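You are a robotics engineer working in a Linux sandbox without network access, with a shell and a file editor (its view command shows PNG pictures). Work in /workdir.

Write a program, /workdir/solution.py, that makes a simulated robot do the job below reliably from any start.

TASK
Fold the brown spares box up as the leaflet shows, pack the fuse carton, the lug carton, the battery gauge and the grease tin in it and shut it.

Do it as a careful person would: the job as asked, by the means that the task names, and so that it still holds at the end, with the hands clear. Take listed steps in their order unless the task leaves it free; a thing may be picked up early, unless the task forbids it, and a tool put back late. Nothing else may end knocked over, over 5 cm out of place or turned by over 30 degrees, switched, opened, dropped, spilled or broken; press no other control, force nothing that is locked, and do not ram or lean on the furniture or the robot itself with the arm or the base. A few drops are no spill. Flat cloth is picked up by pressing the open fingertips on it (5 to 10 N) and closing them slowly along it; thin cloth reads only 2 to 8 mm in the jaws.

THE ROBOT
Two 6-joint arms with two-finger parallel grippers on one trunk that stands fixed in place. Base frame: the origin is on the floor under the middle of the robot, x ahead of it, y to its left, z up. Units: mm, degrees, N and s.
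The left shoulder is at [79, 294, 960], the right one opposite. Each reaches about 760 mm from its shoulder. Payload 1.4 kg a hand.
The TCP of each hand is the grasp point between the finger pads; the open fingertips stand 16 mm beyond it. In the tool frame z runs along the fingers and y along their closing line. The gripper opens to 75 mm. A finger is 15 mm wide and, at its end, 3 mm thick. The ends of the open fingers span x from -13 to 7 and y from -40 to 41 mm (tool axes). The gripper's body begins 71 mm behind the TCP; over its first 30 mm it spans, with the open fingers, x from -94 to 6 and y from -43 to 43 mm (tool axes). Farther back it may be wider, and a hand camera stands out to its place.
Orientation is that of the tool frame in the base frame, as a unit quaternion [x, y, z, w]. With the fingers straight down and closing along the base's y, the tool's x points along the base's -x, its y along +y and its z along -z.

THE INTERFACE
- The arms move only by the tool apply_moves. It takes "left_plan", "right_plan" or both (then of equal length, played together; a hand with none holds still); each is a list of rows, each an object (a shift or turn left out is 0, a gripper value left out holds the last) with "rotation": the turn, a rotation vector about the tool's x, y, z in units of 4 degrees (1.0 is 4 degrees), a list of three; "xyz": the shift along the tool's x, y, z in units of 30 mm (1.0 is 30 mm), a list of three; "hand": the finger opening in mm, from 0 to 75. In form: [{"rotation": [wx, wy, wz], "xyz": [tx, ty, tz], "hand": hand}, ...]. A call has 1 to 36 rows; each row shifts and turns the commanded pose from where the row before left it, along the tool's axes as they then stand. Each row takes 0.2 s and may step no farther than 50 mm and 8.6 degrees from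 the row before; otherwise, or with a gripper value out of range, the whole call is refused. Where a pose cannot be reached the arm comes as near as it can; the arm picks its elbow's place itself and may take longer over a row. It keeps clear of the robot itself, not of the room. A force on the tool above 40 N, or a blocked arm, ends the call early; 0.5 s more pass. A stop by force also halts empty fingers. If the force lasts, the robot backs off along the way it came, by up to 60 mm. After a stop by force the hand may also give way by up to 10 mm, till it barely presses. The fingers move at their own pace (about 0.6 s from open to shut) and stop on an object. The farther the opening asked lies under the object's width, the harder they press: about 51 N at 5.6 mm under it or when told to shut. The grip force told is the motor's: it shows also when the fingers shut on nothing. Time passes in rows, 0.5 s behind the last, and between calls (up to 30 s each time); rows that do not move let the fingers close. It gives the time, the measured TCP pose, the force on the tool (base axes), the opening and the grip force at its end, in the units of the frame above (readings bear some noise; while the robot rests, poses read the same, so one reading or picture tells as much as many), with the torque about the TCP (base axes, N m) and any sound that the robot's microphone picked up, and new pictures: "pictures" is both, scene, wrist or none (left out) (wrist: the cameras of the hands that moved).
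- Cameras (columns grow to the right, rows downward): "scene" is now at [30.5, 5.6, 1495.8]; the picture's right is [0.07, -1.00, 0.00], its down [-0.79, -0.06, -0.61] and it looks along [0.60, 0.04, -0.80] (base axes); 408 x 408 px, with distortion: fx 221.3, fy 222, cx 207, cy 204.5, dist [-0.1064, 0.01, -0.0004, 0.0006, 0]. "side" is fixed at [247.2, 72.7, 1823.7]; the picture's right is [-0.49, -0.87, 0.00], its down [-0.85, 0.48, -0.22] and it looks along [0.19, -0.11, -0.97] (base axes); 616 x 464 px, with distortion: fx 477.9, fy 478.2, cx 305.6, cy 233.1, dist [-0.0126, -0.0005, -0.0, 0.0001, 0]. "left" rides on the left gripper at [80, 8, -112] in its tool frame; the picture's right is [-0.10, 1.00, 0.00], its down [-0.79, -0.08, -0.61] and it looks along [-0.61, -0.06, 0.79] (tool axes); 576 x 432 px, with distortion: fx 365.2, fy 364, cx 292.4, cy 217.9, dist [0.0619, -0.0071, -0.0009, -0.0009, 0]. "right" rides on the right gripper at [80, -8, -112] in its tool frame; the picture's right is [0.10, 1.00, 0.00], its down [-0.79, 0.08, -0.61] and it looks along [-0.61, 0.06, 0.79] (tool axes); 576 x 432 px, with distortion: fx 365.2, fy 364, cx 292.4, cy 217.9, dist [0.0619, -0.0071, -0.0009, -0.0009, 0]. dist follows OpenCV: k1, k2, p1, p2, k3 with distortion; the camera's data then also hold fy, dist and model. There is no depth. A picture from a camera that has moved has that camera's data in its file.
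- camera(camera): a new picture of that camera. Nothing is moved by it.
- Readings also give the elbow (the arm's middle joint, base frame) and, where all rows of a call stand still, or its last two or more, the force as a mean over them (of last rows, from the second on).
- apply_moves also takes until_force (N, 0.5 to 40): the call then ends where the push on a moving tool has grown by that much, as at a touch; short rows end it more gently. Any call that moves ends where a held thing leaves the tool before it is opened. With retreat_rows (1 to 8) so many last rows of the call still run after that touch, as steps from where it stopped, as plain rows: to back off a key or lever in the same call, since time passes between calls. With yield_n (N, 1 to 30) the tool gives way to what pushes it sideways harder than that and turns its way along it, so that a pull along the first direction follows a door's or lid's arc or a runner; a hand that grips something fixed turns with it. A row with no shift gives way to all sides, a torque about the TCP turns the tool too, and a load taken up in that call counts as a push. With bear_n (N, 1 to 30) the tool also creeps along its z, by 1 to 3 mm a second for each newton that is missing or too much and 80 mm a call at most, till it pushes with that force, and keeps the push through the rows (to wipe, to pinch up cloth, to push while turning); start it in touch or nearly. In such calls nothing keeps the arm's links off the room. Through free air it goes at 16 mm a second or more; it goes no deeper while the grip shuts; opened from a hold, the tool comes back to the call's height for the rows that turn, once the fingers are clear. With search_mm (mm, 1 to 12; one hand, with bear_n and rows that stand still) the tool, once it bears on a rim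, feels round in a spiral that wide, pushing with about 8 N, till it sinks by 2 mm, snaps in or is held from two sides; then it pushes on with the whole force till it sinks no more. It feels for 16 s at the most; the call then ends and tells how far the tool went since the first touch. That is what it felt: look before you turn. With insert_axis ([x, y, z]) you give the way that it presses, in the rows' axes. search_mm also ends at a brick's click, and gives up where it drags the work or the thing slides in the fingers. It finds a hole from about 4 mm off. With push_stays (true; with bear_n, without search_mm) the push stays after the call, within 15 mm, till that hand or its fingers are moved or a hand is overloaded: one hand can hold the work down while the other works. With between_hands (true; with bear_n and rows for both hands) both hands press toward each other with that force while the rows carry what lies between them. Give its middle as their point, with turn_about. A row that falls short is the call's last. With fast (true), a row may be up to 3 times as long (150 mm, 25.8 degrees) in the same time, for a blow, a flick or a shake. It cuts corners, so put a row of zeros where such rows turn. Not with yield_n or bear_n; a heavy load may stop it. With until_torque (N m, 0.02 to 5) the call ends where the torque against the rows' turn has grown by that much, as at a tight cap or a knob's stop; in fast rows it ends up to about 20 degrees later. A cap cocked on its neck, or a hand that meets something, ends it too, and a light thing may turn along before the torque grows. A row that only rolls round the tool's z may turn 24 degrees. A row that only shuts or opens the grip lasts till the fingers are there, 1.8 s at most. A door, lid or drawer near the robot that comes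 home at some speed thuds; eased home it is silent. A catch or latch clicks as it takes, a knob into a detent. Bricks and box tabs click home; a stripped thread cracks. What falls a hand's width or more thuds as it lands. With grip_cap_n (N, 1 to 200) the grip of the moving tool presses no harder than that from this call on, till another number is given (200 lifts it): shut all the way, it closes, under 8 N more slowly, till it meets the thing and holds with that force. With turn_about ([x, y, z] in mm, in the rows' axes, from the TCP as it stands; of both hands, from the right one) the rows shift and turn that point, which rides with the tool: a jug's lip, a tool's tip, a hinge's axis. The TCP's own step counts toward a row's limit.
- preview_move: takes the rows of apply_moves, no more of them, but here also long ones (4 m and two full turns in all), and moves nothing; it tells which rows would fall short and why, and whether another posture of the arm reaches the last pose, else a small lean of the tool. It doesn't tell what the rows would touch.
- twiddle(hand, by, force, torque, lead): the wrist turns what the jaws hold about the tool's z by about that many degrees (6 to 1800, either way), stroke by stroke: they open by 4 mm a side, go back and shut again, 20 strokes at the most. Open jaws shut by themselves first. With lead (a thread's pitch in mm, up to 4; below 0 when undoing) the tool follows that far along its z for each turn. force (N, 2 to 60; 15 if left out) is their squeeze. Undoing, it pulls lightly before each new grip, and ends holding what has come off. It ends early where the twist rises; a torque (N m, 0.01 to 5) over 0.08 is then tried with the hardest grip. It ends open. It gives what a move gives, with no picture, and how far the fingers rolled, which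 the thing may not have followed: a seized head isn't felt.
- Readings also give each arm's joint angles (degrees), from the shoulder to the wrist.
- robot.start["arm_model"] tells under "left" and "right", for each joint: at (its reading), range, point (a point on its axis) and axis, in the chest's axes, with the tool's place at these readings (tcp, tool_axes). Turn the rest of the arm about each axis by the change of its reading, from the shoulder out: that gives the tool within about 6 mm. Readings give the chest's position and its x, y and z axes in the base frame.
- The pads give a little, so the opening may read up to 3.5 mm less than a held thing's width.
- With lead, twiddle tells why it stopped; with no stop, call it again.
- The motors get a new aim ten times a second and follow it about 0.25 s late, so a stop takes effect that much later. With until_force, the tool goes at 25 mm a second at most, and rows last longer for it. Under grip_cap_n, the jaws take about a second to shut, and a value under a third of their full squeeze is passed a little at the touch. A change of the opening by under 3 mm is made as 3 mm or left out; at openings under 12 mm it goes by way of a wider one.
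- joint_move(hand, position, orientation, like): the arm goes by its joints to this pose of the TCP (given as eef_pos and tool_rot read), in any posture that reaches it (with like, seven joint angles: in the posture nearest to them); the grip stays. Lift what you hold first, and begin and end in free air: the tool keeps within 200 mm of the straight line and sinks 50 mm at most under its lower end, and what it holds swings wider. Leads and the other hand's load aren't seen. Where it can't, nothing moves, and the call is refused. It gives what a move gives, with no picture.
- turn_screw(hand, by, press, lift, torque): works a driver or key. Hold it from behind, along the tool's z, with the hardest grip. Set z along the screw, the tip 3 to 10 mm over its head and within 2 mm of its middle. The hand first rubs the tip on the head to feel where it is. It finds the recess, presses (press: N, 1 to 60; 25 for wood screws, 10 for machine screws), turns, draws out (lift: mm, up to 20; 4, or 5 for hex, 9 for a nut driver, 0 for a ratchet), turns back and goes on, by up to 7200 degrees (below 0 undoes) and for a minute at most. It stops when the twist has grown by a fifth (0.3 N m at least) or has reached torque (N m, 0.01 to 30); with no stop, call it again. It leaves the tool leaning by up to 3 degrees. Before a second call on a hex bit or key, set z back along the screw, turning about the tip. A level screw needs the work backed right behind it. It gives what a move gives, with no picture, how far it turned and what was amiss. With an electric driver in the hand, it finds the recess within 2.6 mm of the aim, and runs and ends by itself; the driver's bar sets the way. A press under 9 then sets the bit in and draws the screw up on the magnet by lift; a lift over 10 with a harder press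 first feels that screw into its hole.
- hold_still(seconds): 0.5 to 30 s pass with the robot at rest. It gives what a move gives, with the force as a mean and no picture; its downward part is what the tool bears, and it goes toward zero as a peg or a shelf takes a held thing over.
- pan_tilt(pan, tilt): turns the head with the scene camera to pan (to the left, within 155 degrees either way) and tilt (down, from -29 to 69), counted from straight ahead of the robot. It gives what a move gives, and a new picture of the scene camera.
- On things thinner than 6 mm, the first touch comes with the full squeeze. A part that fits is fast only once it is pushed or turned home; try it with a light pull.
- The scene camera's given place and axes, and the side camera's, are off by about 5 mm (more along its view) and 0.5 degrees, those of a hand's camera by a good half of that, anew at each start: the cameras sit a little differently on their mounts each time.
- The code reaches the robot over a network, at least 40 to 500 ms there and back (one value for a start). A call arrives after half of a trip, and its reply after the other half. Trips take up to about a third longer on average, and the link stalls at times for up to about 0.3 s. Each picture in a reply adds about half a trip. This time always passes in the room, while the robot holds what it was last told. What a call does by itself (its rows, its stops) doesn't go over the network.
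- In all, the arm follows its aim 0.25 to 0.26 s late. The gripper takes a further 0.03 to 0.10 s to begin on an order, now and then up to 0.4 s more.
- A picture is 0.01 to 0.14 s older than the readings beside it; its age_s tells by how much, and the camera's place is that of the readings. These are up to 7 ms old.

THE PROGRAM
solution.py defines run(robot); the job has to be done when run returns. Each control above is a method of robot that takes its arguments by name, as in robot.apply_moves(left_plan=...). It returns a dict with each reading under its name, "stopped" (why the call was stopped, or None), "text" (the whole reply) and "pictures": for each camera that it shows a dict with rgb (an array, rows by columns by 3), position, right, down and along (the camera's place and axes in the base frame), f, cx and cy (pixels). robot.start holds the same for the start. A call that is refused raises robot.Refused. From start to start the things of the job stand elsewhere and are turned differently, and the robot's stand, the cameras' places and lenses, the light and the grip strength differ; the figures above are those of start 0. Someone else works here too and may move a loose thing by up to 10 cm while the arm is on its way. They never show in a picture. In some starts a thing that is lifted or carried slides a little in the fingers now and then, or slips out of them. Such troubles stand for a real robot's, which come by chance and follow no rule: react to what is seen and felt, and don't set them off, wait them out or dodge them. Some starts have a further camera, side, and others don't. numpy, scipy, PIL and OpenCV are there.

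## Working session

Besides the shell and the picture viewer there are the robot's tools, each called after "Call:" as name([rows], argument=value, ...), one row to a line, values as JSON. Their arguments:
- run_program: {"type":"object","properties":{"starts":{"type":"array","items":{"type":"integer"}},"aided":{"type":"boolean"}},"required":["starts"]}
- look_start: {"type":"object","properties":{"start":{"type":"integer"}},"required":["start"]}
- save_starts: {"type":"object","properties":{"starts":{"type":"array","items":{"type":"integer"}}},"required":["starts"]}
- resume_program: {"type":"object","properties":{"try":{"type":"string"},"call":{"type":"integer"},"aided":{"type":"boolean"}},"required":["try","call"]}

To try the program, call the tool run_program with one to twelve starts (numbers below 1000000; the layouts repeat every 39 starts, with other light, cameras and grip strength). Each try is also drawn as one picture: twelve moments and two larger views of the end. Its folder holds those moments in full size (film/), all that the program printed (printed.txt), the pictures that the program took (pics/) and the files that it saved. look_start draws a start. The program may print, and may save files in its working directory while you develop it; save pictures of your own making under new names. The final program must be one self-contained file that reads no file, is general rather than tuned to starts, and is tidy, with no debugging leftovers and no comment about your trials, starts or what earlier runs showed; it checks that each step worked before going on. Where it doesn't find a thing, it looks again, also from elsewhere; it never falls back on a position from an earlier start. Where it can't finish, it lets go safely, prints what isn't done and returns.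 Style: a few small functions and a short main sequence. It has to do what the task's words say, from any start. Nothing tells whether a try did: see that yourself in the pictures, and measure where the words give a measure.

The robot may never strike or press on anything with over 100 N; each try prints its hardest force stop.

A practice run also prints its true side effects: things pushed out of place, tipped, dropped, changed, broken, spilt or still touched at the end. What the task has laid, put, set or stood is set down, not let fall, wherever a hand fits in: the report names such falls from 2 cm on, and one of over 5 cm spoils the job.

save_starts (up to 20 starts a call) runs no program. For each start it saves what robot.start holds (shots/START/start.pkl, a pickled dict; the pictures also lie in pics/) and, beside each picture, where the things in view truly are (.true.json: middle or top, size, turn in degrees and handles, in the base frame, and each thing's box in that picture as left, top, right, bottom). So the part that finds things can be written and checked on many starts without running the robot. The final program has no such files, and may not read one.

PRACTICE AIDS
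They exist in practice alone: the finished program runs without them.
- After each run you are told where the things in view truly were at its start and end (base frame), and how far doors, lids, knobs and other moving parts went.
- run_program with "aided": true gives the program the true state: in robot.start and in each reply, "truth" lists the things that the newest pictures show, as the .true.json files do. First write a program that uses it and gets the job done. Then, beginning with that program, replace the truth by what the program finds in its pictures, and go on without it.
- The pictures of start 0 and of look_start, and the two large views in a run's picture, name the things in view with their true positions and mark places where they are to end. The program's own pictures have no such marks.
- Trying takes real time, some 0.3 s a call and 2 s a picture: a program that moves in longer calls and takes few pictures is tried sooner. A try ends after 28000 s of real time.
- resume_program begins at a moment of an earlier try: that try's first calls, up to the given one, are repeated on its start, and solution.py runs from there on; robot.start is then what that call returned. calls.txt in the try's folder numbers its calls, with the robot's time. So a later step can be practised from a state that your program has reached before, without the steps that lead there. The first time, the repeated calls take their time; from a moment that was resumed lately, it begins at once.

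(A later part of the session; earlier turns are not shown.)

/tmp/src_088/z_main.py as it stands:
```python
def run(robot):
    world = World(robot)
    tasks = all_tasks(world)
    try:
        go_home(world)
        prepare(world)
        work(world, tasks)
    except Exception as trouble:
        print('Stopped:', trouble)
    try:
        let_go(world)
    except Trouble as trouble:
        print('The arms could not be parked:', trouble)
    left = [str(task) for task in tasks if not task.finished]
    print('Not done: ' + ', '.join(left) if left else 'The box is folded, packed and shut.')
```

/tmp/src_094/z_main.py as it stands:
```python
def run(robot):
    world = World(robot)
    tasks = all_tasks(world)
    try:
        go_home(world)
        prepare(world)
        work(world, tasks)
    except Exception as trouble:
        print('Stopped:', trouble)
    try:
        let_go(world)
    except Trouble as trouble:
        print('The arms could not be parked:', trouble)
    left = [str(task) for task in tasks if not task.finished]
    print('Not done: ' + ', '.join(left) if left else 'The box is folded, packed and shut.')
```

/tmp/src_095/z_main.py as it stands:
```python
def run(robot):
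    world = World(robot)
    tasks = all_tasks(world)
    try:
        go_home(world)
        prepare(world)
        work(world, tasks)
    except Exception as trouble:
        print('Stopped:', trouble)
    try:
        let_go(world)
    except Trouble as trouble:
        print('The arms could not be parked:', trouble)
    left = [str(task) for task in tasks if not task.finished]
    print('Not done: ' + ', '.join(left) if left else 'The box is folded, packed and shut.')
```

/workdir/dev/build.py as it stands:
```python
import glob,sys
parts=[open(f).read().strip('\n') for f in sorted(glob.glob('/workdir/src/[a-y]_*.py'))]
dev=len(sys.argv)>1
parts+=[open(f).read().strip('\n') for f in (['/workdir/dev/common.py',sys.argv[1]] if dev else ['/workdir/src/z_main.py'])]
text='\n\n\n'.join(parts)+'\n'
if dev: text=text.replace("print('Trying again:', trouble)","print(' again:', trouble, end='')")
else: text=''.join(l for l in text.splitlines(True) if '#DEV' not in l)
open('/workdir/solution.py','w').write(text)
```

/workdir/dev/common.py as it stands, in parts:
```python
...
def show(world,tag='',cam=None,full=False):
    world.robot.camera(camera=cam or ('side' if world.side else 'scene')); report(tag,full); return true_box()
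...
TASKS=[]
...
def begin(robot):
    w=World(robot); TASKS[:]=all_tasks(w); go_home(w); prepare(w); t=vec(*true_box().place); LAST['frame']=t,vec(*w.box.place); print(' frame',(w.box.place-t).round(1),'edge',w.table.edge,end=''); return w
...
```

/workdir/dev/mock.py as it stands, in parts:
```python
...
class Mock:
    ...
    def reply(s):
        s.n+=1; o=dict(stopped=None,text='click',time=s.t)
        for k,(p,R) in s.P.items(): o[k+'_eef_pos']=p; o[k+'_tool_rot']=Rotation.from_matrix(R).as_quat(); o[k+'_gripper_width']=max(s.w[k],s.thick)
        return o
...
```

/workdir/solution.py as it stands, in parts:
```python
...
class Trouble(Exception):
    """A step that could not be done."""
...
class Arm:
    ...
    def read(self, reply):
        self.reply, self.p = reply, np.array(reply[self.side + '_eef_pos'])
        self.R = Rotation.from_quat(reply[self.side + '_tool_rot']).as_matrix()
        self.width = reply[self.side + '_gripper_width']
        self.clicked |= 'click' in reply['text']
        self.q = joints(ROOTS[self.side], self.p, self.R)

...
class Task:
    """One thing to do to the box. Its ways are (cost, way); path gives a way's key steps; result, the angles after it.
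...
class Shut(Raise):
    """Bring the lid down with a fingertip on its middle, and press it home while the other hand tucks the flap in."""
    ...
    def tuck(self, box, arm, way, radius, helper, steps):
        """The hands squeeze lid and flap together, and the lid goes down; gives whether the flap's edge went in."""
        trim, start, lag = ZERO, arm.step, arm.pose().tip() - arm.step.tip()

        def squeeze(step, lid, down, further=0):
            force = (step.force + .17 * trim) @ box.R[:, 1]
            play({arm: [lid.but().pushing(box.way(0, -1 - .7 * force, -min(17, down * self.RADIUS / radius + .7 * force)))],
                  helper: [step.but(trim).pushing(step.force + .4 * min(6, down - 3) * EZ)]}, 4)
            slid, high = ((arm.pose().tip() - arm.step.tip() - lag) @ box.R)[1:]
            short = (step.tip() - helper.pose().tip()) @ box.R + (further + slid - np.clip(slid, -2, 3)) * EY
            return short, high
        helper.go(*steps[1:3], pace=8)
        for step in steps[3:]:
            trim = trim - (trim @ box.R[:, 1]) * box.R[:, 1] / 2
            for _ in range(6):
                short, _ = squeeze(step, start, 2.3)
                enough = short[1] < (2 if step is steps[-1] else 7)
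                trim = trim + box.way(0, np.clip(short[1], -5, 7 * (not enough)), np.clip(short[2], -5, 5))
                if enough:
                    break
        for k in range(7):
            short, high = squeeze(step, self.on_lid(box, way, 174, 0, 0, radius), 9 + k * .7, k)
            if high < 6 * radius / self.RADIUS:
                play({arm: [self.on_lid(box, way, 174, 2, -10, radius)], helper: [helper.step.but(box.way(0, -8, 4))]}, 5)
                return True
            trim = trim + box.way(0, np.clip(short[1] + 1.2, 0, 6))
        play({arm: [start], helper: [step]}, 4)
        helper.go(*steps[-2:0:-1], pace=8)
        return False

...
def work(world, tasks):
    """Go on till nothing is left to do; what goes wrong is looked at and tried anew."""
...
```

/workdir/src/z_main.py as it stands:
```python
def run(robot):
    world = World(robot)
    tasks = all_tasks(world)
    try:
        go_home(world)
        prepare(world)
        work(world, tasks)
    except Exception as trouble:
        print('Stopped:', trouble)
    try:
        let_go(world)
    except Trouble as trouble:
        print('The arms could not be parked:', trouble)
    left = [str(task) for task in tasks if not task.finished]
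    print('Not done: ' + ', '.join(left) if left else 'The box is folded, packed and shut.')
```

```bash
cd /workdir; cat > dev/t36.py <<'EOF'
START=int(os.getcwd().split('start')[-1]) if 'start' in os.getcwd() else 0
_lower=Shut.lower
def lower(self,world,*a):
    r=_lower(self,world,*a)
    if START%3==0 and len(self.tried)==1: raise Trouble('FORCED')
    return r
Shut.lower=lower
def trial(robot):
    w=begin(robot); count=[0]
    def limited(world,move,f=note):
        f(world,move); count[0]+=move.func is not perform
        assert count[0]<32 and (move.func is not perform or len(move.args[1].tried)<(16 if isinstance(move.args[1],Pinch) else 4)) and world.arms[0].reply['time']<3200
    globals()['note']=limited
    work(w,TASKS); print(); show(w,'end',full=True)
EOF
python3 dev/build.py dev/t36.py; sed -i 's/        for k in range(7):/        for k in range(7 * (len(self.tried) > 1 or START % 3 != 1)):/' solution.py; grep -n "START % 3" solution.py; python3 -c "import ast;ast.parse(open('solution.py').read())"
```

```text
1771:        for k in range(7 * (len(self.tried) > 1 or START % 3 != 1)):
```

Call:
run_program(starts=[79,89,85,78,90,91,93,94,96,97], aided=true)

```text
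start 79: the program ran to its end; ended at 2332 s after 981 calls; force stops 0; side effects: none; picture: runs/096_start79/film.png
truly, at the start (base frame, mm): brown spares box middle [319.0, 90.0, 741.0], turned 176.0 degrees; fuse carton middle [310.0, 348.0, 749.0], turned -131.0 degrees; brown spares box inside top [319.0, 89.0, 743.0], turned 176.0 degrees; lug carton middle [358.0, 444.0, 750.0], turned -39.0 degrees; battery gauge middle [385.0, -407.0, 750.0], turned -174.0 degrees; grease tin middle [508.0, -290.0, 749.0], turned -113.0 degrees; brown spares box front wall middle [326.0, 191.0, 741.0], turned to -0.0 degrees (shut 90.0, open 0.0); brown spares box lid middle [305.0, -105.0, 741.0], turned to 0.0 degrees (shut 90.0, open 0.0); brown spares box wall top middle [328.0, 218.0, 741.0], turned to -0.0 degrees (shut 90.0, open 0.0); brown spares box inner wall middle [330.0, 245.0, 741.0], turned to 0.0 degrees (shut 90.0, open 0.0); brown spares box back wall middle [311.0, -10.0, 741.0], turned to -0.0 degrees (shut 90.0, open 0.0); brown spares box left lid wing middle [414.0, -116.0, 741.0], turned to 0.0 degrees (shut 90.0, open 0.0); brown spares box lid flap middle [298.0, -196.0, 741.0], turned to 0.0 degrees (shut 90.0, open 0.0); brown spares box left front ear middle [446.0, 184.0, 741.0], turned to -0.0 degrees (shut 90.0, open 0.0); brown spares box right lid wing middle [194.0, -101.0, 741.0], turned to 0.0 degrees (shut 90.0, open 0.0); brown spares box right front ear middle [206.0, 201.0, 741.0], turned to -0.0 degrees (shut 90.0, open 0.0)
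truly, at the end (base frame, mm): brown spares box middle [318.0, 120.0, 741.0], turned -165.0 degrees; fuse carton middle [273.0, 333.0, 762.0], turned -126.0 degrees; brown spares box inside top [318.0, 118.0, 743.0], turned -165.0 degrees; lug carton middle [289.0, 77.0, 753.0], turned -76.0 degrees; battery gauge middle [385.0, -407.0, 750.0], turned -174.0 degrees; grease tin middle [276.0, 134.0, 752.0], turned -67.0 degrees; brown spares box wall top middle [299.0, 191.0, 790.0], turned to 80.4 degrees (shut 90.0, open 0.0); brown spares box front wall middle [299.0, 194.0, 766.0], turned to 89.5 degrees (shut 90.0, open 0.0); brown spares box lid flap middle [372.0, -87.0, 894.0], turned to 43.5 degrees (shut 90.0, open 0.0); brown spares box inner wall middle [300.0, 187.0, 767.0], turned to 98.7 degrees (shut 90.0, open 0.0); brown spares box left side middle [411.0, 144.0, 766.0], turned to 89.6 degrees (shut 90.0, open 0.0); brown spares box right lid wing middle [267.0, -51.0, 838.0], turned to 90.5 degrees (shut 90.0, open 0.0); brown spares box lid middle [359.0, -39.0, 823.0], turned to 6.9 degrees (shut 90.0, open 0.0); brown spares box right side middle [225.0, 96.0, 766.0], turned to 90.1 degrees (shut 90.0, open 0.0); brown spares box left back ear middle [404.0, 67.0, 766.0], turned to 90.0 degrees (shut 90.0, open 0.0); brown spares box left lid wing middle [446.0, -5.0, 838.0], turned to 88.7 degrees (shut 90.0, open 0.0)
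truly, parts that move: brown spares box front wall turns from 90 (shut) to 0 (open) degrees: -0 at the start, -0.3 to 90.6 on the way, 89.5 at the end; brown spares box lid turns from 90 (shut) to 0 (open) degrees: 0 at the start, -0.6 to 22.5 on the way, 6.9 at the end; brown spares box wall top turns from 90 (shut) to 0 (open) degrees: -0 at the start, -0 to 98.2 on the way, 80.4 at the end; brown spares box inner wall turns from 90 (shut) to 0 (open) degrees: 0 at the start, -0.9 to 120 on the way, 98.7 at the end; brown spares box back wall turns from 90 (shut) to 0 (open) degrees: -0 at the start, -1.6 to 90.5 on the way, 39.1 at the end; brown spares box left lid wing turns from 90 (shut) to 0 (open) degrees: 0 at the start, 0 to 155 on the way, 88.7 at the end; brown spares box lid flap turns from 90 (shut) to 0 (open) degrees: 0 at the start, 0 to 83.4 on the way, 43.5 at the end; brown spares box left front ear turns from 90 (shut) to 0 (open) degrees: -0 at the start, -47 to 151.5 on the way, 89.6 at the end

start 89: the program ran to its end; ended at 1987 s after 822 calls; force stops 1, the hardest at 40 N; side effects: none; picture: runs/096_start89/film.png
truly, at the start (base frame, mm): brown spares box middle [385.0, 181.0, 741.0], turned -148.0 degrees; fuse carton middle [408.0, 466.0, 749.0], turned -50.0 degrees; brown spares box inside top [385.0, 180.0, 743.0], turned -148.0 degrees; lug carton middle [289.0, 441.0, 750.0], turned 53.0 degrees; battery gauge middle [357.0, -307.0, 750.0], turned -119.0 degrees; grease tin middle [282.0, -63.0, 749.0], turned 32.0 degrees; brown spares box inner wall middle [302.0, 312.0, 741.0], turned to 0.0 degrees (shut 90.0, open 0.0); brown spares box wall top middle [316.0, 290.0, 741.0], turned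 to -0.0 degrees (shut 90.0, open 0.0); brown spares box front wall middle [331.0, 266.0, 741.0], turned to -0.0 degrees (shut 90.0, open 0.0); brown spares box right front ear middle [228.0, 204.0, 741.0], turned to -0.0 degrees (shut 90.0, open 0.0); brown spares box right back ear middle [336.0, 32.0, 741.0], turned to 0.0 degrees (shut 90.0, open 0.0); brown spares box right side middle [282.0, 117.0, 741.0], turned to 0.0 degrees (shut 90.0, open 0.0); brown spares box right lid wing middle [397.0, -46.0, 741.0], turned to 0.0 degrees (shut 90.0, open 0.0); brown spares box left front ear middle [432.0, 332.0, 741.0], turned to -0.0 degrees (shut 90.0, open 0.0); brown spares box back wall middle [438.0, 96.0, 741.0], turned to -0.0 degrees (shut 90.0, open 0.0); brown spares box left side middle [487.0, 245.0, 741.0], turned to 0.0 degrees (shut 90.0, open 0.0)
truly, at the end (base frame, mm): brown spares box middle [321.0, 61.0, 741.0], turned 172.0 degrees; brown spares box inside top [321.0, 60.0, 743.0], turned 172.0 degrees; brown spares box wall top middle [331.0, 134.0, 790.0], turned to 80.8 degrees (shut 90.0, open 0.0); brown spares box front wall middle [331.0, 137.0, 766.0], turned to 89.5 degrees (shut 90.0, open 0.0); brown spares box inner wall middle [330.0, 130.0, 767.0], turned to 98.2 degrees (shut 90.0, open 0.0); brown spares box lid flap middle [330.0, 126.0, 763.0], turned to 84.8 degrees (shut 90.0, open 0.0); brown spares box lid middle [320.0, 54.0, 786.0], turned to 94.9 degrees (shut 90.0, open 0.0); brown spares box right side middle [225.0, 74.0, 766.0], turned to 89.7 degrees (shut 90.0, open 0.0); brown spares box right lid wing middle [229.0, 69.0, 768.0], turned to 88.8 degrees (shut 90.0, open 0.0); brown spares box left side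 middle [417.0, 49.0, 766.0], turned to 89.7 degrees (shut 90.0, open 0.0); brown spares box left lid wing middle [412.0, 44.0, 768.0], turned to 87.8 degrees (shut 90.0, open 0.0)
truly, parts that move: brown spares box inner wall turns from 90 (shut) to 0 (open) degrees: 0 at the start, -1.2 to 119.3 on the way, 98.2 at the end; brown spares box wall top turns from 90 (shut) to 0 (open) degrees: -0 at the start, -0 to 98.1 on the way, 80.8 at the end; brown spares box front wall turns from 90 (shut) to 0 (open) degrees: -0 at the start, -0.8 to 90.6 on the way, 89.5 at the end; brown spares box right front ear turns from 90 (shut) to 0 (open) degrees: -0 at the start, -58.3 to 154.2 on the way, 89.6 at the end; brown spares box right back ear turns from 90 (shut) to 0 (open) degrees: 0 at the start, -58.3 to 154.2 on the way, 90.1 at the end; brown spares box right side turns from 90 (shut) to 0 (open) degrees: 0 at the start, 0 to 154.8 on the way, 89.7 at the end; brown spares box right lid wing turns from 90 (shut) to 0 (open) degrees: 0 at the start, 0 to 155.7 on the way, 88.8 at the end; brown spares box left front ear turns from 90 (shut) to 0 (open) degrees: -0 at the start, -53.6 to 154.3 on the way, 89.6 at the end

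start 85: the program ran to its end; ended at 2393 s after 894 calls; force stops 1, the hardest at 40 N; side effects: none; picture: runs/096_start85/film.png
truly, at the start (base frame, mm): brown spares box middle [388.0, 128.0, 741.0], turned -153.0 degrees; fuse carton middle [267.0, 338.0, 749.0], turned -85.0 degrees; brown spares box inside top [388.0, 127.0, 743.0], turned -153.0 degrees; lug carton middle [358.0, 361.0, 750.0], turned -44.0 degrees; battery gauge middle [376.0, -373.0, 750.0], turned 95.0 degrees; grease tin middle [575.0, -277.0, 749.0], turned 144.0 degrees; brown spares box front wall middle [341.0, 218.0, 741.0], turned to -0.0 degrees (shut 90.0, open 0.0); brown spares box wall top middle [328.0, 242.0, 741.0], turned to -0.0 degrees (shut 90.0, open 0.0); brown spares box right lid wing middle [382.0, -99.0, 741.0], turned to 0.0 degrees (shut 90.0, open 0.0); brown spares box inner wall middle [316.0, 266.0, 741.0], turned to 0.0 degrees (shut 90.0, open 0.0); brown spares box right back ear middle [327.0, -16.0, 741.0], turned to 0.0 degrees (shut 90.0, open 0.0); brown spares box right front ear middle [233.0, 164.0, 741.0], turned to -0.0 degrees (shut 90.0, open 0.0); brown spares box left front ear middle [447.0, 275.0, 741.0], turned to -0.0 degrees (shut 90.0, open 0.0); brown spares box right side middle [281.0, 73.0, 741.0], turned to 0.0 degrees (shut 90.0, open 0.0); brown spares box left side middle [495.0, 184.0, 741.0], turned to 0.0 degrees (shut 90.0, open 0.0); brown spares box lid middle [478.0, -46.0, 741.0], turned to 0.0 degrees (shut 90.0, open 0.0)
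truly, at the end (base frame, mm): brown spares box middle [422.0, -18.0, 741.0], turned 3.0 degrees; brown spares box inside top [421.0, -16.0, 743.0], turned 3.0 degrees; brown spares box wall top middle [425.0, -92.0, 790.0], turned to 81.8 degrees (shut 90.0, open 0.0); brown spares box front wall middle [425.0, -95.0, 766.0], turned to 89.5 degrees (shut 90.0, open 0.0); brown spares box inner wall middle [425.0, -88.0, 767.0], turned to 97.3 degrees (shut 90.0, open 0.0); brown spares box lid flap middle [425.0, -83.0, 763.0], turned to 84.7 degrees (shut 90.0, open 0.0); brown spares box back wall middle [418.0, 59.0, 766.0], turned to 87.6 degrees (shut 90.0, open 0.0)
truly, parts that move: brown spares box front wall turns from 90 (shut) to 0 (open) degrees: -0 at the start, -1.1 to 90.6 on the way, 89.5 at the end; brown spares box wall top turns from 90 (shut) to 0 (open) degrees: -0 at the start, -0 to 98.2 on the way, 81.8 at the end; brown spares box right lid wing turns from 90 (shut) to 0 (open) degrees: 0 at the start, 0 to 157.8 on the way, 91.1 at the end; brown spares box inner wall turns from 90 (shut) to 0 (open) degrees: 0 at the start, 0 to 119.9 on the way, 97.3 at the end; brown spares box right back ear turns from 90 (shut) to 0 (open) degrees: 0 at the start, -42.1 to 153.6 on the way, 95.7 at the end; brown spares box right front ear turns from 90 (shut) to 0 (open) degrees: -0 at the start, -42.2 to 155.2 on the way, 89.6 at the end; brown spares box left front ear turns from 90 (shut) to 0 (open) degrees: -0 at the start, -47.9 to 152.2 on the way, 89.6 at the end; brown spares box right side turns from 90 (shut) to 0 (open) degrees: 0 at the start, 0 to 150.1 on the way, 89.7 at the end

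start 78: the program ran to its end; ended at 1988 s after 848 calls; force stops 0; side effects: none; picture: runs/096_start78/film.png
truly, at the start (base frame, mm): brown spares box middle [416.0, 65.0, 741.0], turned -169.0 degrees; fuse carton middle [366.0, 419.0, 749.0], turned 59.0 degrees; brown spares box inside top [416.0, 64.0, 743.0], turned -169.0 degrees; lug carton middle [524.0, 359.0, 750.0], turned -31.0 degrees; battery gauge middle [457.0, -380.0, 750.0], turned 108.0 degrees; grease tin middle [522.0, -293.0, 749.0], turned 139.0 degrees; brown spares box inner wall middle [385.0, 217.0, 741.0], turned to 0.0 degrees (shut 90.0, open 0.0); brown spares box wall top middle [390.0, 191.0, 741.0], turned to -0.0 degrees (shut 90.0, open 0.0); brown spares box front wall middle [396.0, 164.0, 741.0], turned to -0.0 degrees (shut 90.0, open 0.0); brown spares box right front ear middle [277.0, 142.0, 741.0], turned to -0.0 degrees (shut 90.0, open 0.0); brown spares box right side middle [297.0, 42.0, 741.0], turned to 0.0 degrees (shut 90.0, open 0.0); brown spares box left front ear middle [514.0, 189.0, 741.0], turned to -0.0 degrees (shut 90.0, open 0.0); brown spares box left side middle [534.0, 89.0, 741.0], turned to 0.0 degrees (shut 90.0, open 0.0); brown spares box back wall middle [435.0, -33.0, 741.0], turned to -0.0 degrees (shut 90.0, open 0.0); brown spares box right back ear middle [317.0, -57.0, 741.0], turned to 0.0 degrees (shut 90.0, open 0.0); brown spares box left back ear middle [553.0, -9.0, 741.0], turned to 0.0 degrees (shut 90.0, open 0.0)
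truly, at the end (base frame, mm): brown spares box middle [336.0, 91.0, 741.0], turned -175.0 degrees; brown spares box inside top [336.0, 89.0, 743.0], turned -175.0 degrees; brown spares box wall top middle [330.0, 164.0, 790.0], turned to 81.7 degrees (shut 90.0, open 0.0); brown spares box front wall middle [329.0, 167.0, 766.0], turned to 89.5 degrees (shut 90.0, open 0.0); brown spares box inner wall middle [330.0, 160.0, 767.0], turned to 97.9 degrees (shut 90.0, open 0.0); brown spares box lid middle [337.0, 84.0, 786.0], turned to 94.9 degrees (shut 90.0, open 0.0); brown spares box left side middle [432.0, 99.0, 766.0], turned to 89.7 degrees (shut 90.0, open 0.0); brown spares box left lid wing middle [427.0, 94.0, 768.0], turned to 93.0 degrees (shut 90.0, open 0.0); brown spares box right side middle [240.0, 82.0, 766.0], turned to 90.6 degrees (shut 90.0, open 0.0); brown spares box right lid wing middle [246.0, 77.0, 768.0], turned to 92.7 degrees (shut 90.0, open 0.0)
truly, parts that move: brown spares box inner wall turns from 90 (shut) to 0 (open) degrees: 0 at the start, 0 to 120.2 on the way, 97.9 at the end; brown spares box wall top turns from 90 (shut) to 0 (open) degrees: -0 at the start, -0.1 to 98.2 on the way, 81.7 at the end; brown spares box front wall turns from 90 (shut) to 0 (open) degrees: -0 at the start, -2.1 to 90.6 on the way, 89.5 at the end; brown spares box right front ear turns from 90 (shut) to 0 (open) degrees: -0 at the start, -50.1 to 153.4 on the way, 89.6 at the end; brown spares box right side turns from 90 (shut) to 0 (open) degrees: 0 at the start, 0 to 154.1 on the way, 90.6 at the end; brown spares box left front ear turns from 90 (shut) to 0 (open) degrees: -0 at the start, -49.4 to 153 on the way, 89.6 at the end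; brown spares box left side turns from 90 (shut) to 0 (open) degrees: 0 at the start, 0 to 154.3 on the way, 89.7 at the end; brown spares box back wall turns from 90 (shut) to 0 (open) degrees: -0 at the start, -5 to 90.5 on the way, 87.6 at the end

start 90: the program ran to its end; ended at 2425 s after 1044 calls; force stops 1, the hardest at 40 N; side effects: none; picture: runs/096_start90/film.png
truly, at the start (base frame, mm): brown spares box middle [452.0, -10.0, 741.0], turned 160.0 degrees; fuse carton middle [320.0, 346.0, 749.0], turned -150.0 degrees; brown spares box inside top [451.0, -12.0, 743.0], turned 160.0 degrees; lug carton middle [531.0, 390.0, 750.0], turned 166.0 degrees; battery gauge middle [582.0, -325.0, 750.0], turned -118.0 degrees; grease tin middle [401.0, -422.0, 749.0], turned 86.0 degrees; brown spares box lid middle [386.0, -195.0, 741.0], turned to 0.0 degrees (shut 90.0, open 0.0); brown spares box right lid wing middle [281.0, -161.0, 741.0], turned to 0.0 degrees (shut 90.0, open 0.0); brown spares box lid flap middle [355.0, -281.0, 741.0], turned to 0.0 degrees (shut 90.0, open 0.0); brown spares box back wall middle [418.0, -105.0, 741.0], turned to -0.0 degrees (shut 90.0, open 0.0); brown spares box right back ear middle [305.0, -64.0, 741.0], turned to 0.0 degrees (shut 90.0, open 0.0); brown spares box left lid wing middle [489.0, -235.0, 741.0], turned to 0.0 degrees (shut 90.0, open 0.0); brown spares box right front ear middle [373.0, 126.0, 741.0], turned to -0.0 degrees (shut 90.0, open 0.0); brown spares box left back ear middle [532.0, -145.0, 741.0], turned to 0.0 degrees (shut 90.0, open 0.0); brown spares box right side middle [338.0, 30.0, 741.0], turned to 0.0 degrees (shut 90.0, open 0.0); brown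 spares box front wall middle [486.0, 85.0, 741.0], turned to -0.0 degrees (shut 90.0, open 0.0)
truly, at the end (base frame, mm): brown spares box middle [427.0, -33.0, 741.0], turned 166.0 degrees; brown spares box inside top [427.0, -35.0, 743.0], turned 166.0 degrees; brown spares box back wall middle [409.0, -109.0, 766.0], turned to 87.5 degrees (shut 90.0, open 0.0); brown spares box wall top middle [445.0, 38.0, 790.0], turned to 79.6 degrees (shut 90.0, open 0.0); brown spares box lid middle [426.0, -40.0, 786.0], turned to 95.0 degrees (shut 90.0, open 0.0); brown spares box front wall middle [446.0, 41.0, 766.0], turned to 89.5 degrees (shut 90.0, open 0.0)
truly, parts that move: brown spares box lid turns from 90 (shut) to 0 (open) degrees: 0 at the start, -2 to 95 on the way, 95 at the end; brown spares box right lid wing turns from 90 (shut) to 0 (open) degrees: 0 at the start, 0 to 157.5 on the way, 91.8 at the end; brown spares box lid flap turns from 90 (shut) to 0 (open) degrees: 0 at the start, -0.1 to 107.3 on the way, 84.7 at the end; brown spares box back wall turns from 90 (shut) to 0 (open) degrees: -0 at the start, -2.6 to 90.5 on the way, 87.5 at the end; brown spares box right back ear turns from 90 (shut) to 0 (open) degrees: 0 at the start, -50.2 to 153.9 on the way, 90 at the end; brown spares box left lid wing turns from 90 (shut) to 0 (open) degrees: 0 at the start, 0 to 155.9 on the way, 89.3 at the end; brown spares box right front ear turns from 90 (shut) to 0 (open) degrees: -0 at the start, -50.2 to 154.5 on the way, 89.6 at the end; brown spares box left back ear turns from 90 (shut) to 0 (open) degrees: 0 at the start, -47.5 to 154.2 on the way, 89.8 at the end

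start 91: the program ran to its end; ended at 1839 s after 805 calls; force stops 0; side effects: none; picture: runs/096_start91/film.png
truly, at the start (base frame, mm): brown spares box middle [367.0, 98.0, 741.0], turned -157.0 degrees; fuse carton middle [277.0, 399.0, 749.0], turned 85.0 degrees; brown spares box inside top [367.0, 97.0, 743.0], turned -157.0 degrees; lug carton middle [536.0, 267.0, 750.0], turned -102.0 degrees; battery gauge middle [533.0, -243.0, 750.0], turned -172.0 degrees; grease tin middle [256.0, -155.0, 749.0], turned -76.0 degrees; brown spares box right back ear middle [294.0, -41.0, 741.0], turned to 0.0 degrees (shut 90.0, open 0.0); brown spares box right lid wing middle [342.0, -128.0, 741.0], turned to 0.0 degrees (shut 90.0, open 0.0); brown spares box right side middle [255.0, 52.0, 741.0], turned to 0.0 degrees (shut 90.0, open 0.0); brown spares box back wall middle [405.0, 5.0, 741.0], turned to -0.0 degrees (shut 90.0, open 0.0); brown spares box wall top middle [317.0, 216.0, 741.0], turned to -0.0 degrees (shut 90.0, open 0.0); brown spares box inner wall middle [307.0, 241.0, 741.0], turned to 0.0 degrees (shut 90.0, open 0.0); brown spares box front wall middle [328.0, 191.0, 741.0], turned to -0.0 degrees (shut 90.0, open 0.0); brown spares box lid middle [442.0, -83.0, 741.0], turned to 0.0 degrees (shut 90.0, open 0.0); brown spares box left front ear middle [438.0, 239.0, 741.0], turned to -0.0 degrees (shut 90.0, open 0.0); brown spares box right front ear middle [216.0, 146.0, 741.0], turned to -0.0 degrees (shut 90.0, open 0.0)
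truly, at the end (base frame, mm): brown spares box middle [307.0, 77.0, 741.0], turned 178.0 degrees; brown spares box inside top [306.0, 76.0, 743.0], turned 178.0 degrees; brown spares box wall top middle [309.0, 151.0, 790.0], turned to 81.6 degrees (shut 90.0, open 0.0); brown spares box front wall middle [310.0, 154.0, 766.0], turned to 89.5 degrees (shut 90.0, open 0.0); brown spares box inner wall middle [309.0, 147.0, 767.0], turned to 97.5 degrees (shut 90.0, open 0.0); brown spares box lid middle [306.0, 70.0, 786.0], turned to 95.0 degrees (shut 90.0, open 0.0); brown spares box left side middle [403.0, 74.0, 766.0], turned to 89.7 degrees (shut 90.0, open 0.0); brown spares box right side middle [210.0, 81.0, 766.0], turned to 90.3 degrees (shut 90.0, open 0.0); brown spares box right lid wing middle [215.0, 76.0, 768.0], turned to 90.8 degrees (shut 90.0, open 0.0)
truly, parts that move: brown spares box right back ear turns from 90 (shut) to 0 (open) degrees: 0 at the start, -52.3 to 154.3 on the way, 90 at the end; brown spares box right lid wing turns from 90 (shut) to 0 (open) degrees: 0 at the start, 0 to 152.7 on the way, 90.8 at the end; brown spares box right side turns from 90 (shut) to 0 (open) degrees: 0 at the start, 0 to 152.9 on the way, 90.3 at the end; brown spares box back wall turns from 90 (shut) to 0 (open) degrees: -0 at the start, -3.1 to 90.5 on the way, 87.6 at the end; brown spares box wall top turns from 90 (shut) to 0 (open) degrees: -0 at the start, -0 to 98.2 on the way, 81.6 at the end; brown spares box inner wall turns from 90 (shut) to 0 (open) degrees: 0 at the start, -0.7 to 119.6 on the way, 97.5 at the end; brown spares box front wall turns from 90 (shut) to 0 (open) degrees: -0 at the start, -0.3 to 90.6 on the way, 89.5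 at the end; brown spares box lid turns from 90 (shut) to 0 (open) degrees: 0 at the start, -1.3 to 95 on the way, 95 at the end

start 93: the program ran to its end; ended at 2058 s after 872 calls; force stops 0; side effects: none; picture: runs/096_start93/film.png
truly, at the start (base frame, mm): brown spares box middle [469.0, 219.0, 742.0], turned -154.0 degrees; fuse carton middle [394.0, 507.0, 749.0], turned -105.0 degrees; brown spares box inside top [470.0, 218.0, 743.0], turned -154.0 degrees; lug carton middle [550.0, 574.0, 750.0], turned 144.0 degrees; battery gauge middle [494.0, -172.0, 750.0], turned -145.0 degrees; grease tin middle [606.0, -201.0, 749.0], turned 44.0 degrees; brown spares box inner wall middle [402.0, 359.0, 741.0], turned to 0.0 degrees (shut 90.0, open 0.0); brown spares box wall top middle [414.0, 335.0, 741.0], turned to -0.0 degrees (shut 90.0, open 0.0); brown spares box front wall middle [426.0, 310.0, 741.0], turned to 0.0 degrees (shut 90.0, open 0.0); brown spares box right front ear middle [316.0, 260.0, 741.0], turned to 0.0 degrees (shut 90.0, open 0.0); brown spares box left front ear middle [534.0, 364.0, 741.0], turned to 0.0 degrees (shut 90.0, open 0.0); brown spares box right side middle [360.0, 167.0, 742.0], turned to 0.0 degrees (shut 90.0, open 0.0); brown spares box left side middle [578.0, 271.0, 742.0], turned to 0.0 degrees (shut 90.0, open 0.0); brown spares box back wall middle [513.0, 128.0, 742.0], turned to -0.0 degrees (shut 90.0, open 0.0); brown spares box right back ear middle [404.0, 77.0, 742.0], turned to 0.0 degrees (shut 90.0, open 0.0); brown spares box left back ear middle [621.0, 181.0, 742.0], turned to 0.0 degrees (shut 90.0, open 0.0)
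truly, at the end (base frame, mm): brown spares box middle [467.0, 74.0, 741.0], turned 161.0 degrees; brown spares box inside top [467.0, 72.0, 743.0], turned 161.0 degrees; brown spares box wall top middle [491.0, 143.0, 790.0], turned to 80.5 degrees (shut 90.0, open 0.0); brown spares box right side middle [376.0, 105.0, 766.0], turned to 90.4 degrees (shut 90.0, open 0.0); brown spares box front wall middle [492.0, 147.0, 766.0], turned to 89.5 degrees (shut 90.0, open 0.0); brown spares box right lid wing middle [378.0, 99.0, 768.0], turned to 88.3 degrees (shut 90.0, open 0.0); brown spares box inner wall middle [489.0, 140.0, 767.0], turned to 98.6 degrees (shut 90.0, open 0.0); brown spares box lid flap middle [488.0, 135.0, 763.0], turned to 84.7 degrees (shut 90.0, open 0.0); brown spares box lid middle [465.0, 67.0, 786.0], turned to 95.0 degrees (shut 90.0, open 0.0)
truly, parts that move: brown spares box inner wall turns from 90 (shut) to 0 (open) degrees: 0 at the start, -0.9 to 119.7 on the way, 98.6 at the end; brown spares box wall top turns from 90 (shut) to 0 (open) degrees: -0 at the start, -0.3 to 97.8 on the way, 80.5 at the end; brown spares box front wall turns from 90 (shut) to 0 (open) degrees: 0 at the start, -0.7 to 90.6 on the way, 89.5 at the end; brown spares box right front ear turns from 90 (shut) to 0 (open) degrees: 0 at the start, -49.5 to 155.4 on the way, 89.6 at the end; brown spares box left front ear turns from 90 (shut) to 0 (open) degrees: 0 at the start, -47 to 154.4 on the way, 89.6 at the end; brown spares box right side turns from 90 (shut) to 0 (open) degrees: 0 at the start, 0 to 153.9 on the way, 90.4 at the end; brown spares box left side turns from 90 (shut) to 0 (open) degrees: 0 at the start, 0 to 153.9 on the way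, 89.8 at the end; brown spares box back wall turns from 90 (shut) to 0 (open) degrees: -0 at the start, -3 to 90.6 on the way, 87.6 at the end

start 94: the program ran to its end; ended at 2047 s after 911 calls; force stops 2, the hardest at 54 N; side effects: none; picture: runs/096_start94/film.png
truly, at the start (base frame, mm): brown spares box middle [501.0, 18.0, 741.0], turned -5.0 degrees; fuse carton middle [321.0, 224.0, 749.0], turned -119.0 degrees; brown spares box inside top [501.0, 20.0, 743.0], turned -5.0 degrees; lug carton middle [390.0, 381.0, 750.0], turned 123.0 degrees; battery gauge middle [484.0, -320.0, 750.0], turned -131.0 degrees; grease tin middle [372.0, -406.0, 749.0], turned -21.0 degrees; brown spares box left front ear middle [372.0, -74.0, 741.0], turned to -0.0 degrees (shut 90.0, open 0.0); brown spares box left back ear middle [389.0, 128.0, 741.0], turned to 0.0 degrees (shut 90.0, open 0.0); brown spares box left side middle [381.0, 28.0, 741.0], turned to 0.0 degrees (shut 90.0, open 0.0); brown spares box inner wall middle [488.0, -136.0, 741.0], turned to 0.0 degrees (shut 90.0, open 0.0); brown spares box left lid wing middle [407.0, 226.0, 741.0], turned to 0.0 degrees (shut 90.0, open 0.0); brown spares box wall top middle [490.0, -109.0, 741.0], turned to -0.0 degrees (shut 90.0, open 0.0); brown spares box front wall middle [493.0, -82.0, 741.0], turned to -0.0 degrees (shut 90.0, open 0.0); brown spares box back wall middle [509.0, 119.0, 741.0], turned to -0.0 degrees (shut 90.0, open 0.0); brown spares box lid middle [517.0, 214.0, 741.0], turned to 0.0 degrees (shut 90.0, open 0.0); brown spares box lid flap middle [524.0, 305.0, 741.0], turned to 0.0 degrees (shut 90.0, open 0.0)
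truly, at the end (base frame, mm): brown spares box middle [387.0, -63.0, 741.0], turned -2.0 degrees; brown spares box inside top [387.0, -61.0, 743.0], turned -2.0 degrees; brown spares box wall top middle [384.0, -137.0, 790.0], turned to 81.5 degrees (shut 90.0, open 0.0); brown spares box front wall middle [384.0, -140.0, 766.0], turned to 89.5 degrees (shut 90.0, open 0.0); brown spares box inner wall middle [384.0, -133.0, 767.0], turned to 97.5 degrees (shut 90.0, open 0.0); brown spares box lid middle [387.0, -58.0, 786.0], turned to 93.3 degrees (shut 90.0, open 0.0); brown spares box left side middle [290.0, -60.0, 766.0], turned to 89.5 degrees (shut 90.0, open 0.0); brown spares box left lid wing middle [295.0, -57.0, 768.0], turned to 90.7 degrees (shut 90.0, open 0.0); brown spares box right side middle [483.0, -66.0, 766.0], turned to 90.5 degrees (shut 90.0, open 0.0); brown spares box right lid wing middle [479.0, -63.0, 768.0], turned to 89.0 degrees (shut 90.0, open 0.0)
truly, parts that move: brown spares box left front ear turns from 90 (shut) to 0 (open) degrees: -0 at the start, -55.7 to 154 on the way, 89.6 at the end; brown spares box left back ear turns from 90 (shut) to 0 (open) degrees: 0 at the start, -56 to 149.3 on the way, 89.1 at the end; brown spares box left side turns from 90 (shut) to 0 (open) degrees: 0 at the start, 0 to 155.7 on the way, 89.5 at the end; brown spares box inner wall turns from 90 (shut) to 0 (open) degrees: 0 at the start, 0 to 119.8 on the way, 97.5 at the end; brown spares box left lid wing turns from 90 (shut) to 0 (open) degrees: 0 at the start, 0 to 155.4 on the way, 90.7 at the end; brown spares box wall top turns from 90 (shut) to 0 (open) degrees: -0 at the start, -0.1 to 98.2 on the way, 81.5 at the end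; brown spares box front wall turns from 90 (shut) to 0 (open) degrees: -0 at the start, -0.2 to 90.6 on the way, 89.5 at the end; brown spares box back wall turns from 90 (shut) to 0 (open) degrees: -0 at the start, -1.4 to 90.5 on the way, 89.3 at the end

start 96: the program ran to its end; ended at 1930 s after 829 calls; force stops 1, the hardest at 40 N; side effects: none; picture: runs/096_start96/film.png
truly, at the start (base frame, mm): brown spares box middle [472.0, 127.0, 741.0], turned -164.0 degrees; fuse carton middle [333.0, 399.0, 749.0], turned 114.0 degrees; brown spares box inside top [473.0, 125.0, 743.0], turned -164.0 degrees; lug carton middle [553.0, 341.0, 750.0], turned -3.0 degrees; battery gauge middle [589.0, -297.0, 750.0], turned -24.0 degrees; grease tin middle [395.0, -316.0, 749.0], turned 51.0 degrees; brown spares box right front ear middle [328.0, 192.0, 741.0], turned to -0.0 degrees (shut 90.0, open 0.0); brown spares box wall top middle [437.0, 250.0, 741.0], turned to -0.0 degrees (shut 90.0, open 0.0); brown spares box inner wall middle [429.0, 276.0, 741.0], turned to 0.0 degrees (shut 90.0, open 0.0); brown spares box front wall middle [444.0, 224.0, 741.0], turned to -0.0 degrees (shut 90.0, open 0.0); brown spares box right lid wing middle [422.0, -95.0, 741.0], turned to 0.0 degrees (shut 90.0, open 0.0); brown spares box right back ear middle [384.0, -3.0, 741.0], turned to 0.0 degrees (shut 90.0, open 0.0); brown spares box right side middle [356.0, 94.0, 741.0], turned to 0.0 degrees (shut 90.0, open 0.0); brown spares box lid middle [527.0, -61.0, 741.0], turned to 0.0 degrees (shut 90.0, open 0.0); brown spares box left front ear middle [559.0, 259.0, 741.0], turned to -0.0 degrees (shut 90.0, open 0.0); brown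 spares box back wall middle [500.0, 30.0, 741.0], turned to -0.0 degrees (shut 90.0, open 0.0)
truly, at the end (base frame, mm): brown spares box middle [407.0, -23.0, 741.0], turned 5.0 degrees; brown spares box inside top [407.0, -21.0, 743.0], turned 5.0 degrees; brown spares box wall top middle [414.0, -96.0, 790.0], turned to 80.3 degrees (shut 90.0, open 0.0); brown spares box left front ear middle [347.0, -102.0, 766.0], turned to 89.6 degrees (shut 90.0, open 0.0); brown spares box front wall middle [414.0, -99.0, 766.0], turned to 89.6 degrees (shut 90.0, open 0.0); brown spares box inner wall middle [414.0, -93.0, 767.0], turned to 99.7 degrees (shut 90.0, open 0.0); brown spares box lid flap middle [413.0, -88.0, 763.0], turned to 83.6 degrees (shut 90.0, open 0.0); brown spares box back wall middle [400.0, 54.0, 766.0], turned to 87.6 degrees (shut 90.0, open 0.0); brown spares box left side middle [311.0, -32.0, 766.0], turned to 89.6 degrees (shut 90.0, open 0.0)
truly, parts that move: brown spares box right front ear turns from 90 (shut) to 0 (open) degrees: -0 at the start, -52.8 to 153.7 on the way, 89.6 at the end; brown spares box wall top turns from 90 (shut) to 0 (open) degrees: -0 at the start, -0.1 to 98 on the way, 80.3 at the end; brown spares box inner wall turns from 90 (shut) to 0 (open) degrees: 0 at the start, -0.7 to 120.2 on the way, 99.7 at the end; brown spares box front wall turns from 90 (shut) to 0 (open) degrees: -0 at the start, -0.2 to 90.6 on the way, 89.6 at the end; brown spares box right lid wing turns from 90 (shut) to 0 (open) degrees: 0 at the start, 0 to 156.4 on the way, 91.4 at the end; brown spares box right back ear turns from 90 (shut) to 0 (open) degrees: 0 at the start, -53.2 to 150.5 on the way, 90 at the end; brown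 spares box right side turns from 90 (shut) to 0 (open) degrees: 0 at the start, 0 to 154.9 on the way, 90 at the end; brown spares box lid turns from 90 (shut) to 0 (open) degrees: 0 at the start, -0.9 to 95 on the way, 95 at the end

start 97: the program ran to its end; ended at 1899 s after 835 calls; force stops 0; side effects: none; picture: runs/096_start97/film.png
truly, at the start (base frame, mm): brown spares box middle [443.0, 35.0, 741.0], turned -172.0 degrees; fuse carton middle [422.0, 412.0, 749.0], turned 51.0 degrees; brown spares box inside top [443.0, 33.0, 743.0], turned -172.0 degrees; lug carton middle [288.0, 296.0, 750.0], turned 79.0 degrees; battery gauge middle [296.0, -311.0, 750.0], turned -1.0 degrees; grease tin middle [452.0, -392.0, 749.0], turned 41.0 degrees; brown spares box right back ear middle [337.0, -81.0, 741.0], turned to 0.0 degrees (shut 90.0, open 0.0); brown spares box inner wall middle [421.0, 188.0, 741.0], turned to 0.0 degrees (shut 90.0, open 0.0); brown spares box right lid wing middle [361.0, -178.0, 741.0], turned to 0.0 degrees (shut 90.0, open 0.0); brown spares box wall top middle [425.0, 162.0, 741.0], turned to -0.0 degrees (shut 90.0, open 0.0); brown spares box right front ear middle [309.0, 119.0, 741.0], turned to -0.0 degrees (shut 90.0, open 0.0); brown spares box front wall middle [429.0, 134.0, 741.0], turned to -0.0 degrees (shut 90.0, open 0.0); brown spares box right side middle [323.0, 18.0, 741.0], turned to 0.0 degrees (shut 90.0, open 0.0); brown spares box back wall middle [457.0, -65.0, 741.0], turned to -0.0 degrees (shut 90.0, open 0.0); brown spares box lid middle [470.0, -160.0, 741.0], turned to 0.0 degrees (shut 90.0, open 0.0); brown spares box left front ear middle [548.0, 153.0, 741.0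], turned to -0.0 degrees (shut 90.0, open 0.0)
truly, at the end (base frame, mm): brown spares box middle [421.0, -3.0, 741.0], turned 174.0 degrees; brown spares box inside top [420.0, -5.0, 743.0], turned 174.0 degrees; brown spares box wall top middle [428.0, 70.0, 790.0], turned to 81.7 degrees (shut 90.0, open 0.0); brown spares box back wall middle [413.0, -80.0, 766.0], turned to 87.5 degrees (shut 90.0, open 0.0); brown spares box front wall middle [428.0, 73.0, 766.0], turned to 89.5 degrees (shut 90.0, open 0.0); brown spares box inner wall middle [427.0, 66.0, 767.0], turned to 97.3 degrees (shut 90.0, open 0.0)
truly, parts that move: brown spares box right back ear turns from 90 (shut) to 0 (open) degrees: 0 at the start, -44.1 to 152.5 on the way, 90.1 at the end; brown spares box inner wall turns from 90 (shut) to 0 (open) degrees: 0 at the start, -0.5 to 120 on the way, 97.3 at the end; brown spares box right lid wing turns from 90 (shut) to 0 (open) degrees: 0 at the start, 0 to 156.5 on the way, 91 at the end; brown spares box wall top turns from 90 (shut) to 0 (open) degrees: -0 at the start, -0 to 98.1 on the way, 81.7 at the end; brown spares box right front ear turns from 90 (shut) to 0 (open) degrees: -0 at the start, -43.7 to 154 on the way, 89.6 at the end; brown spares box front wall turns from 90 (shut) to 0 (open) degrees: -0 at the start, -0.2 to 90.6 on the way, 89.5 at the end; brown spares box right side turns from 90 (shut) to 0 (open) degrees: 0 at the start, 0 to 152.9 on the way, 90.5 at the end; brown spares box back wall turns from 90 (shut) to 0 (open) degrees: -0 at the start, -1.5 to 90.5 on the way, 87.5 at the end
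```

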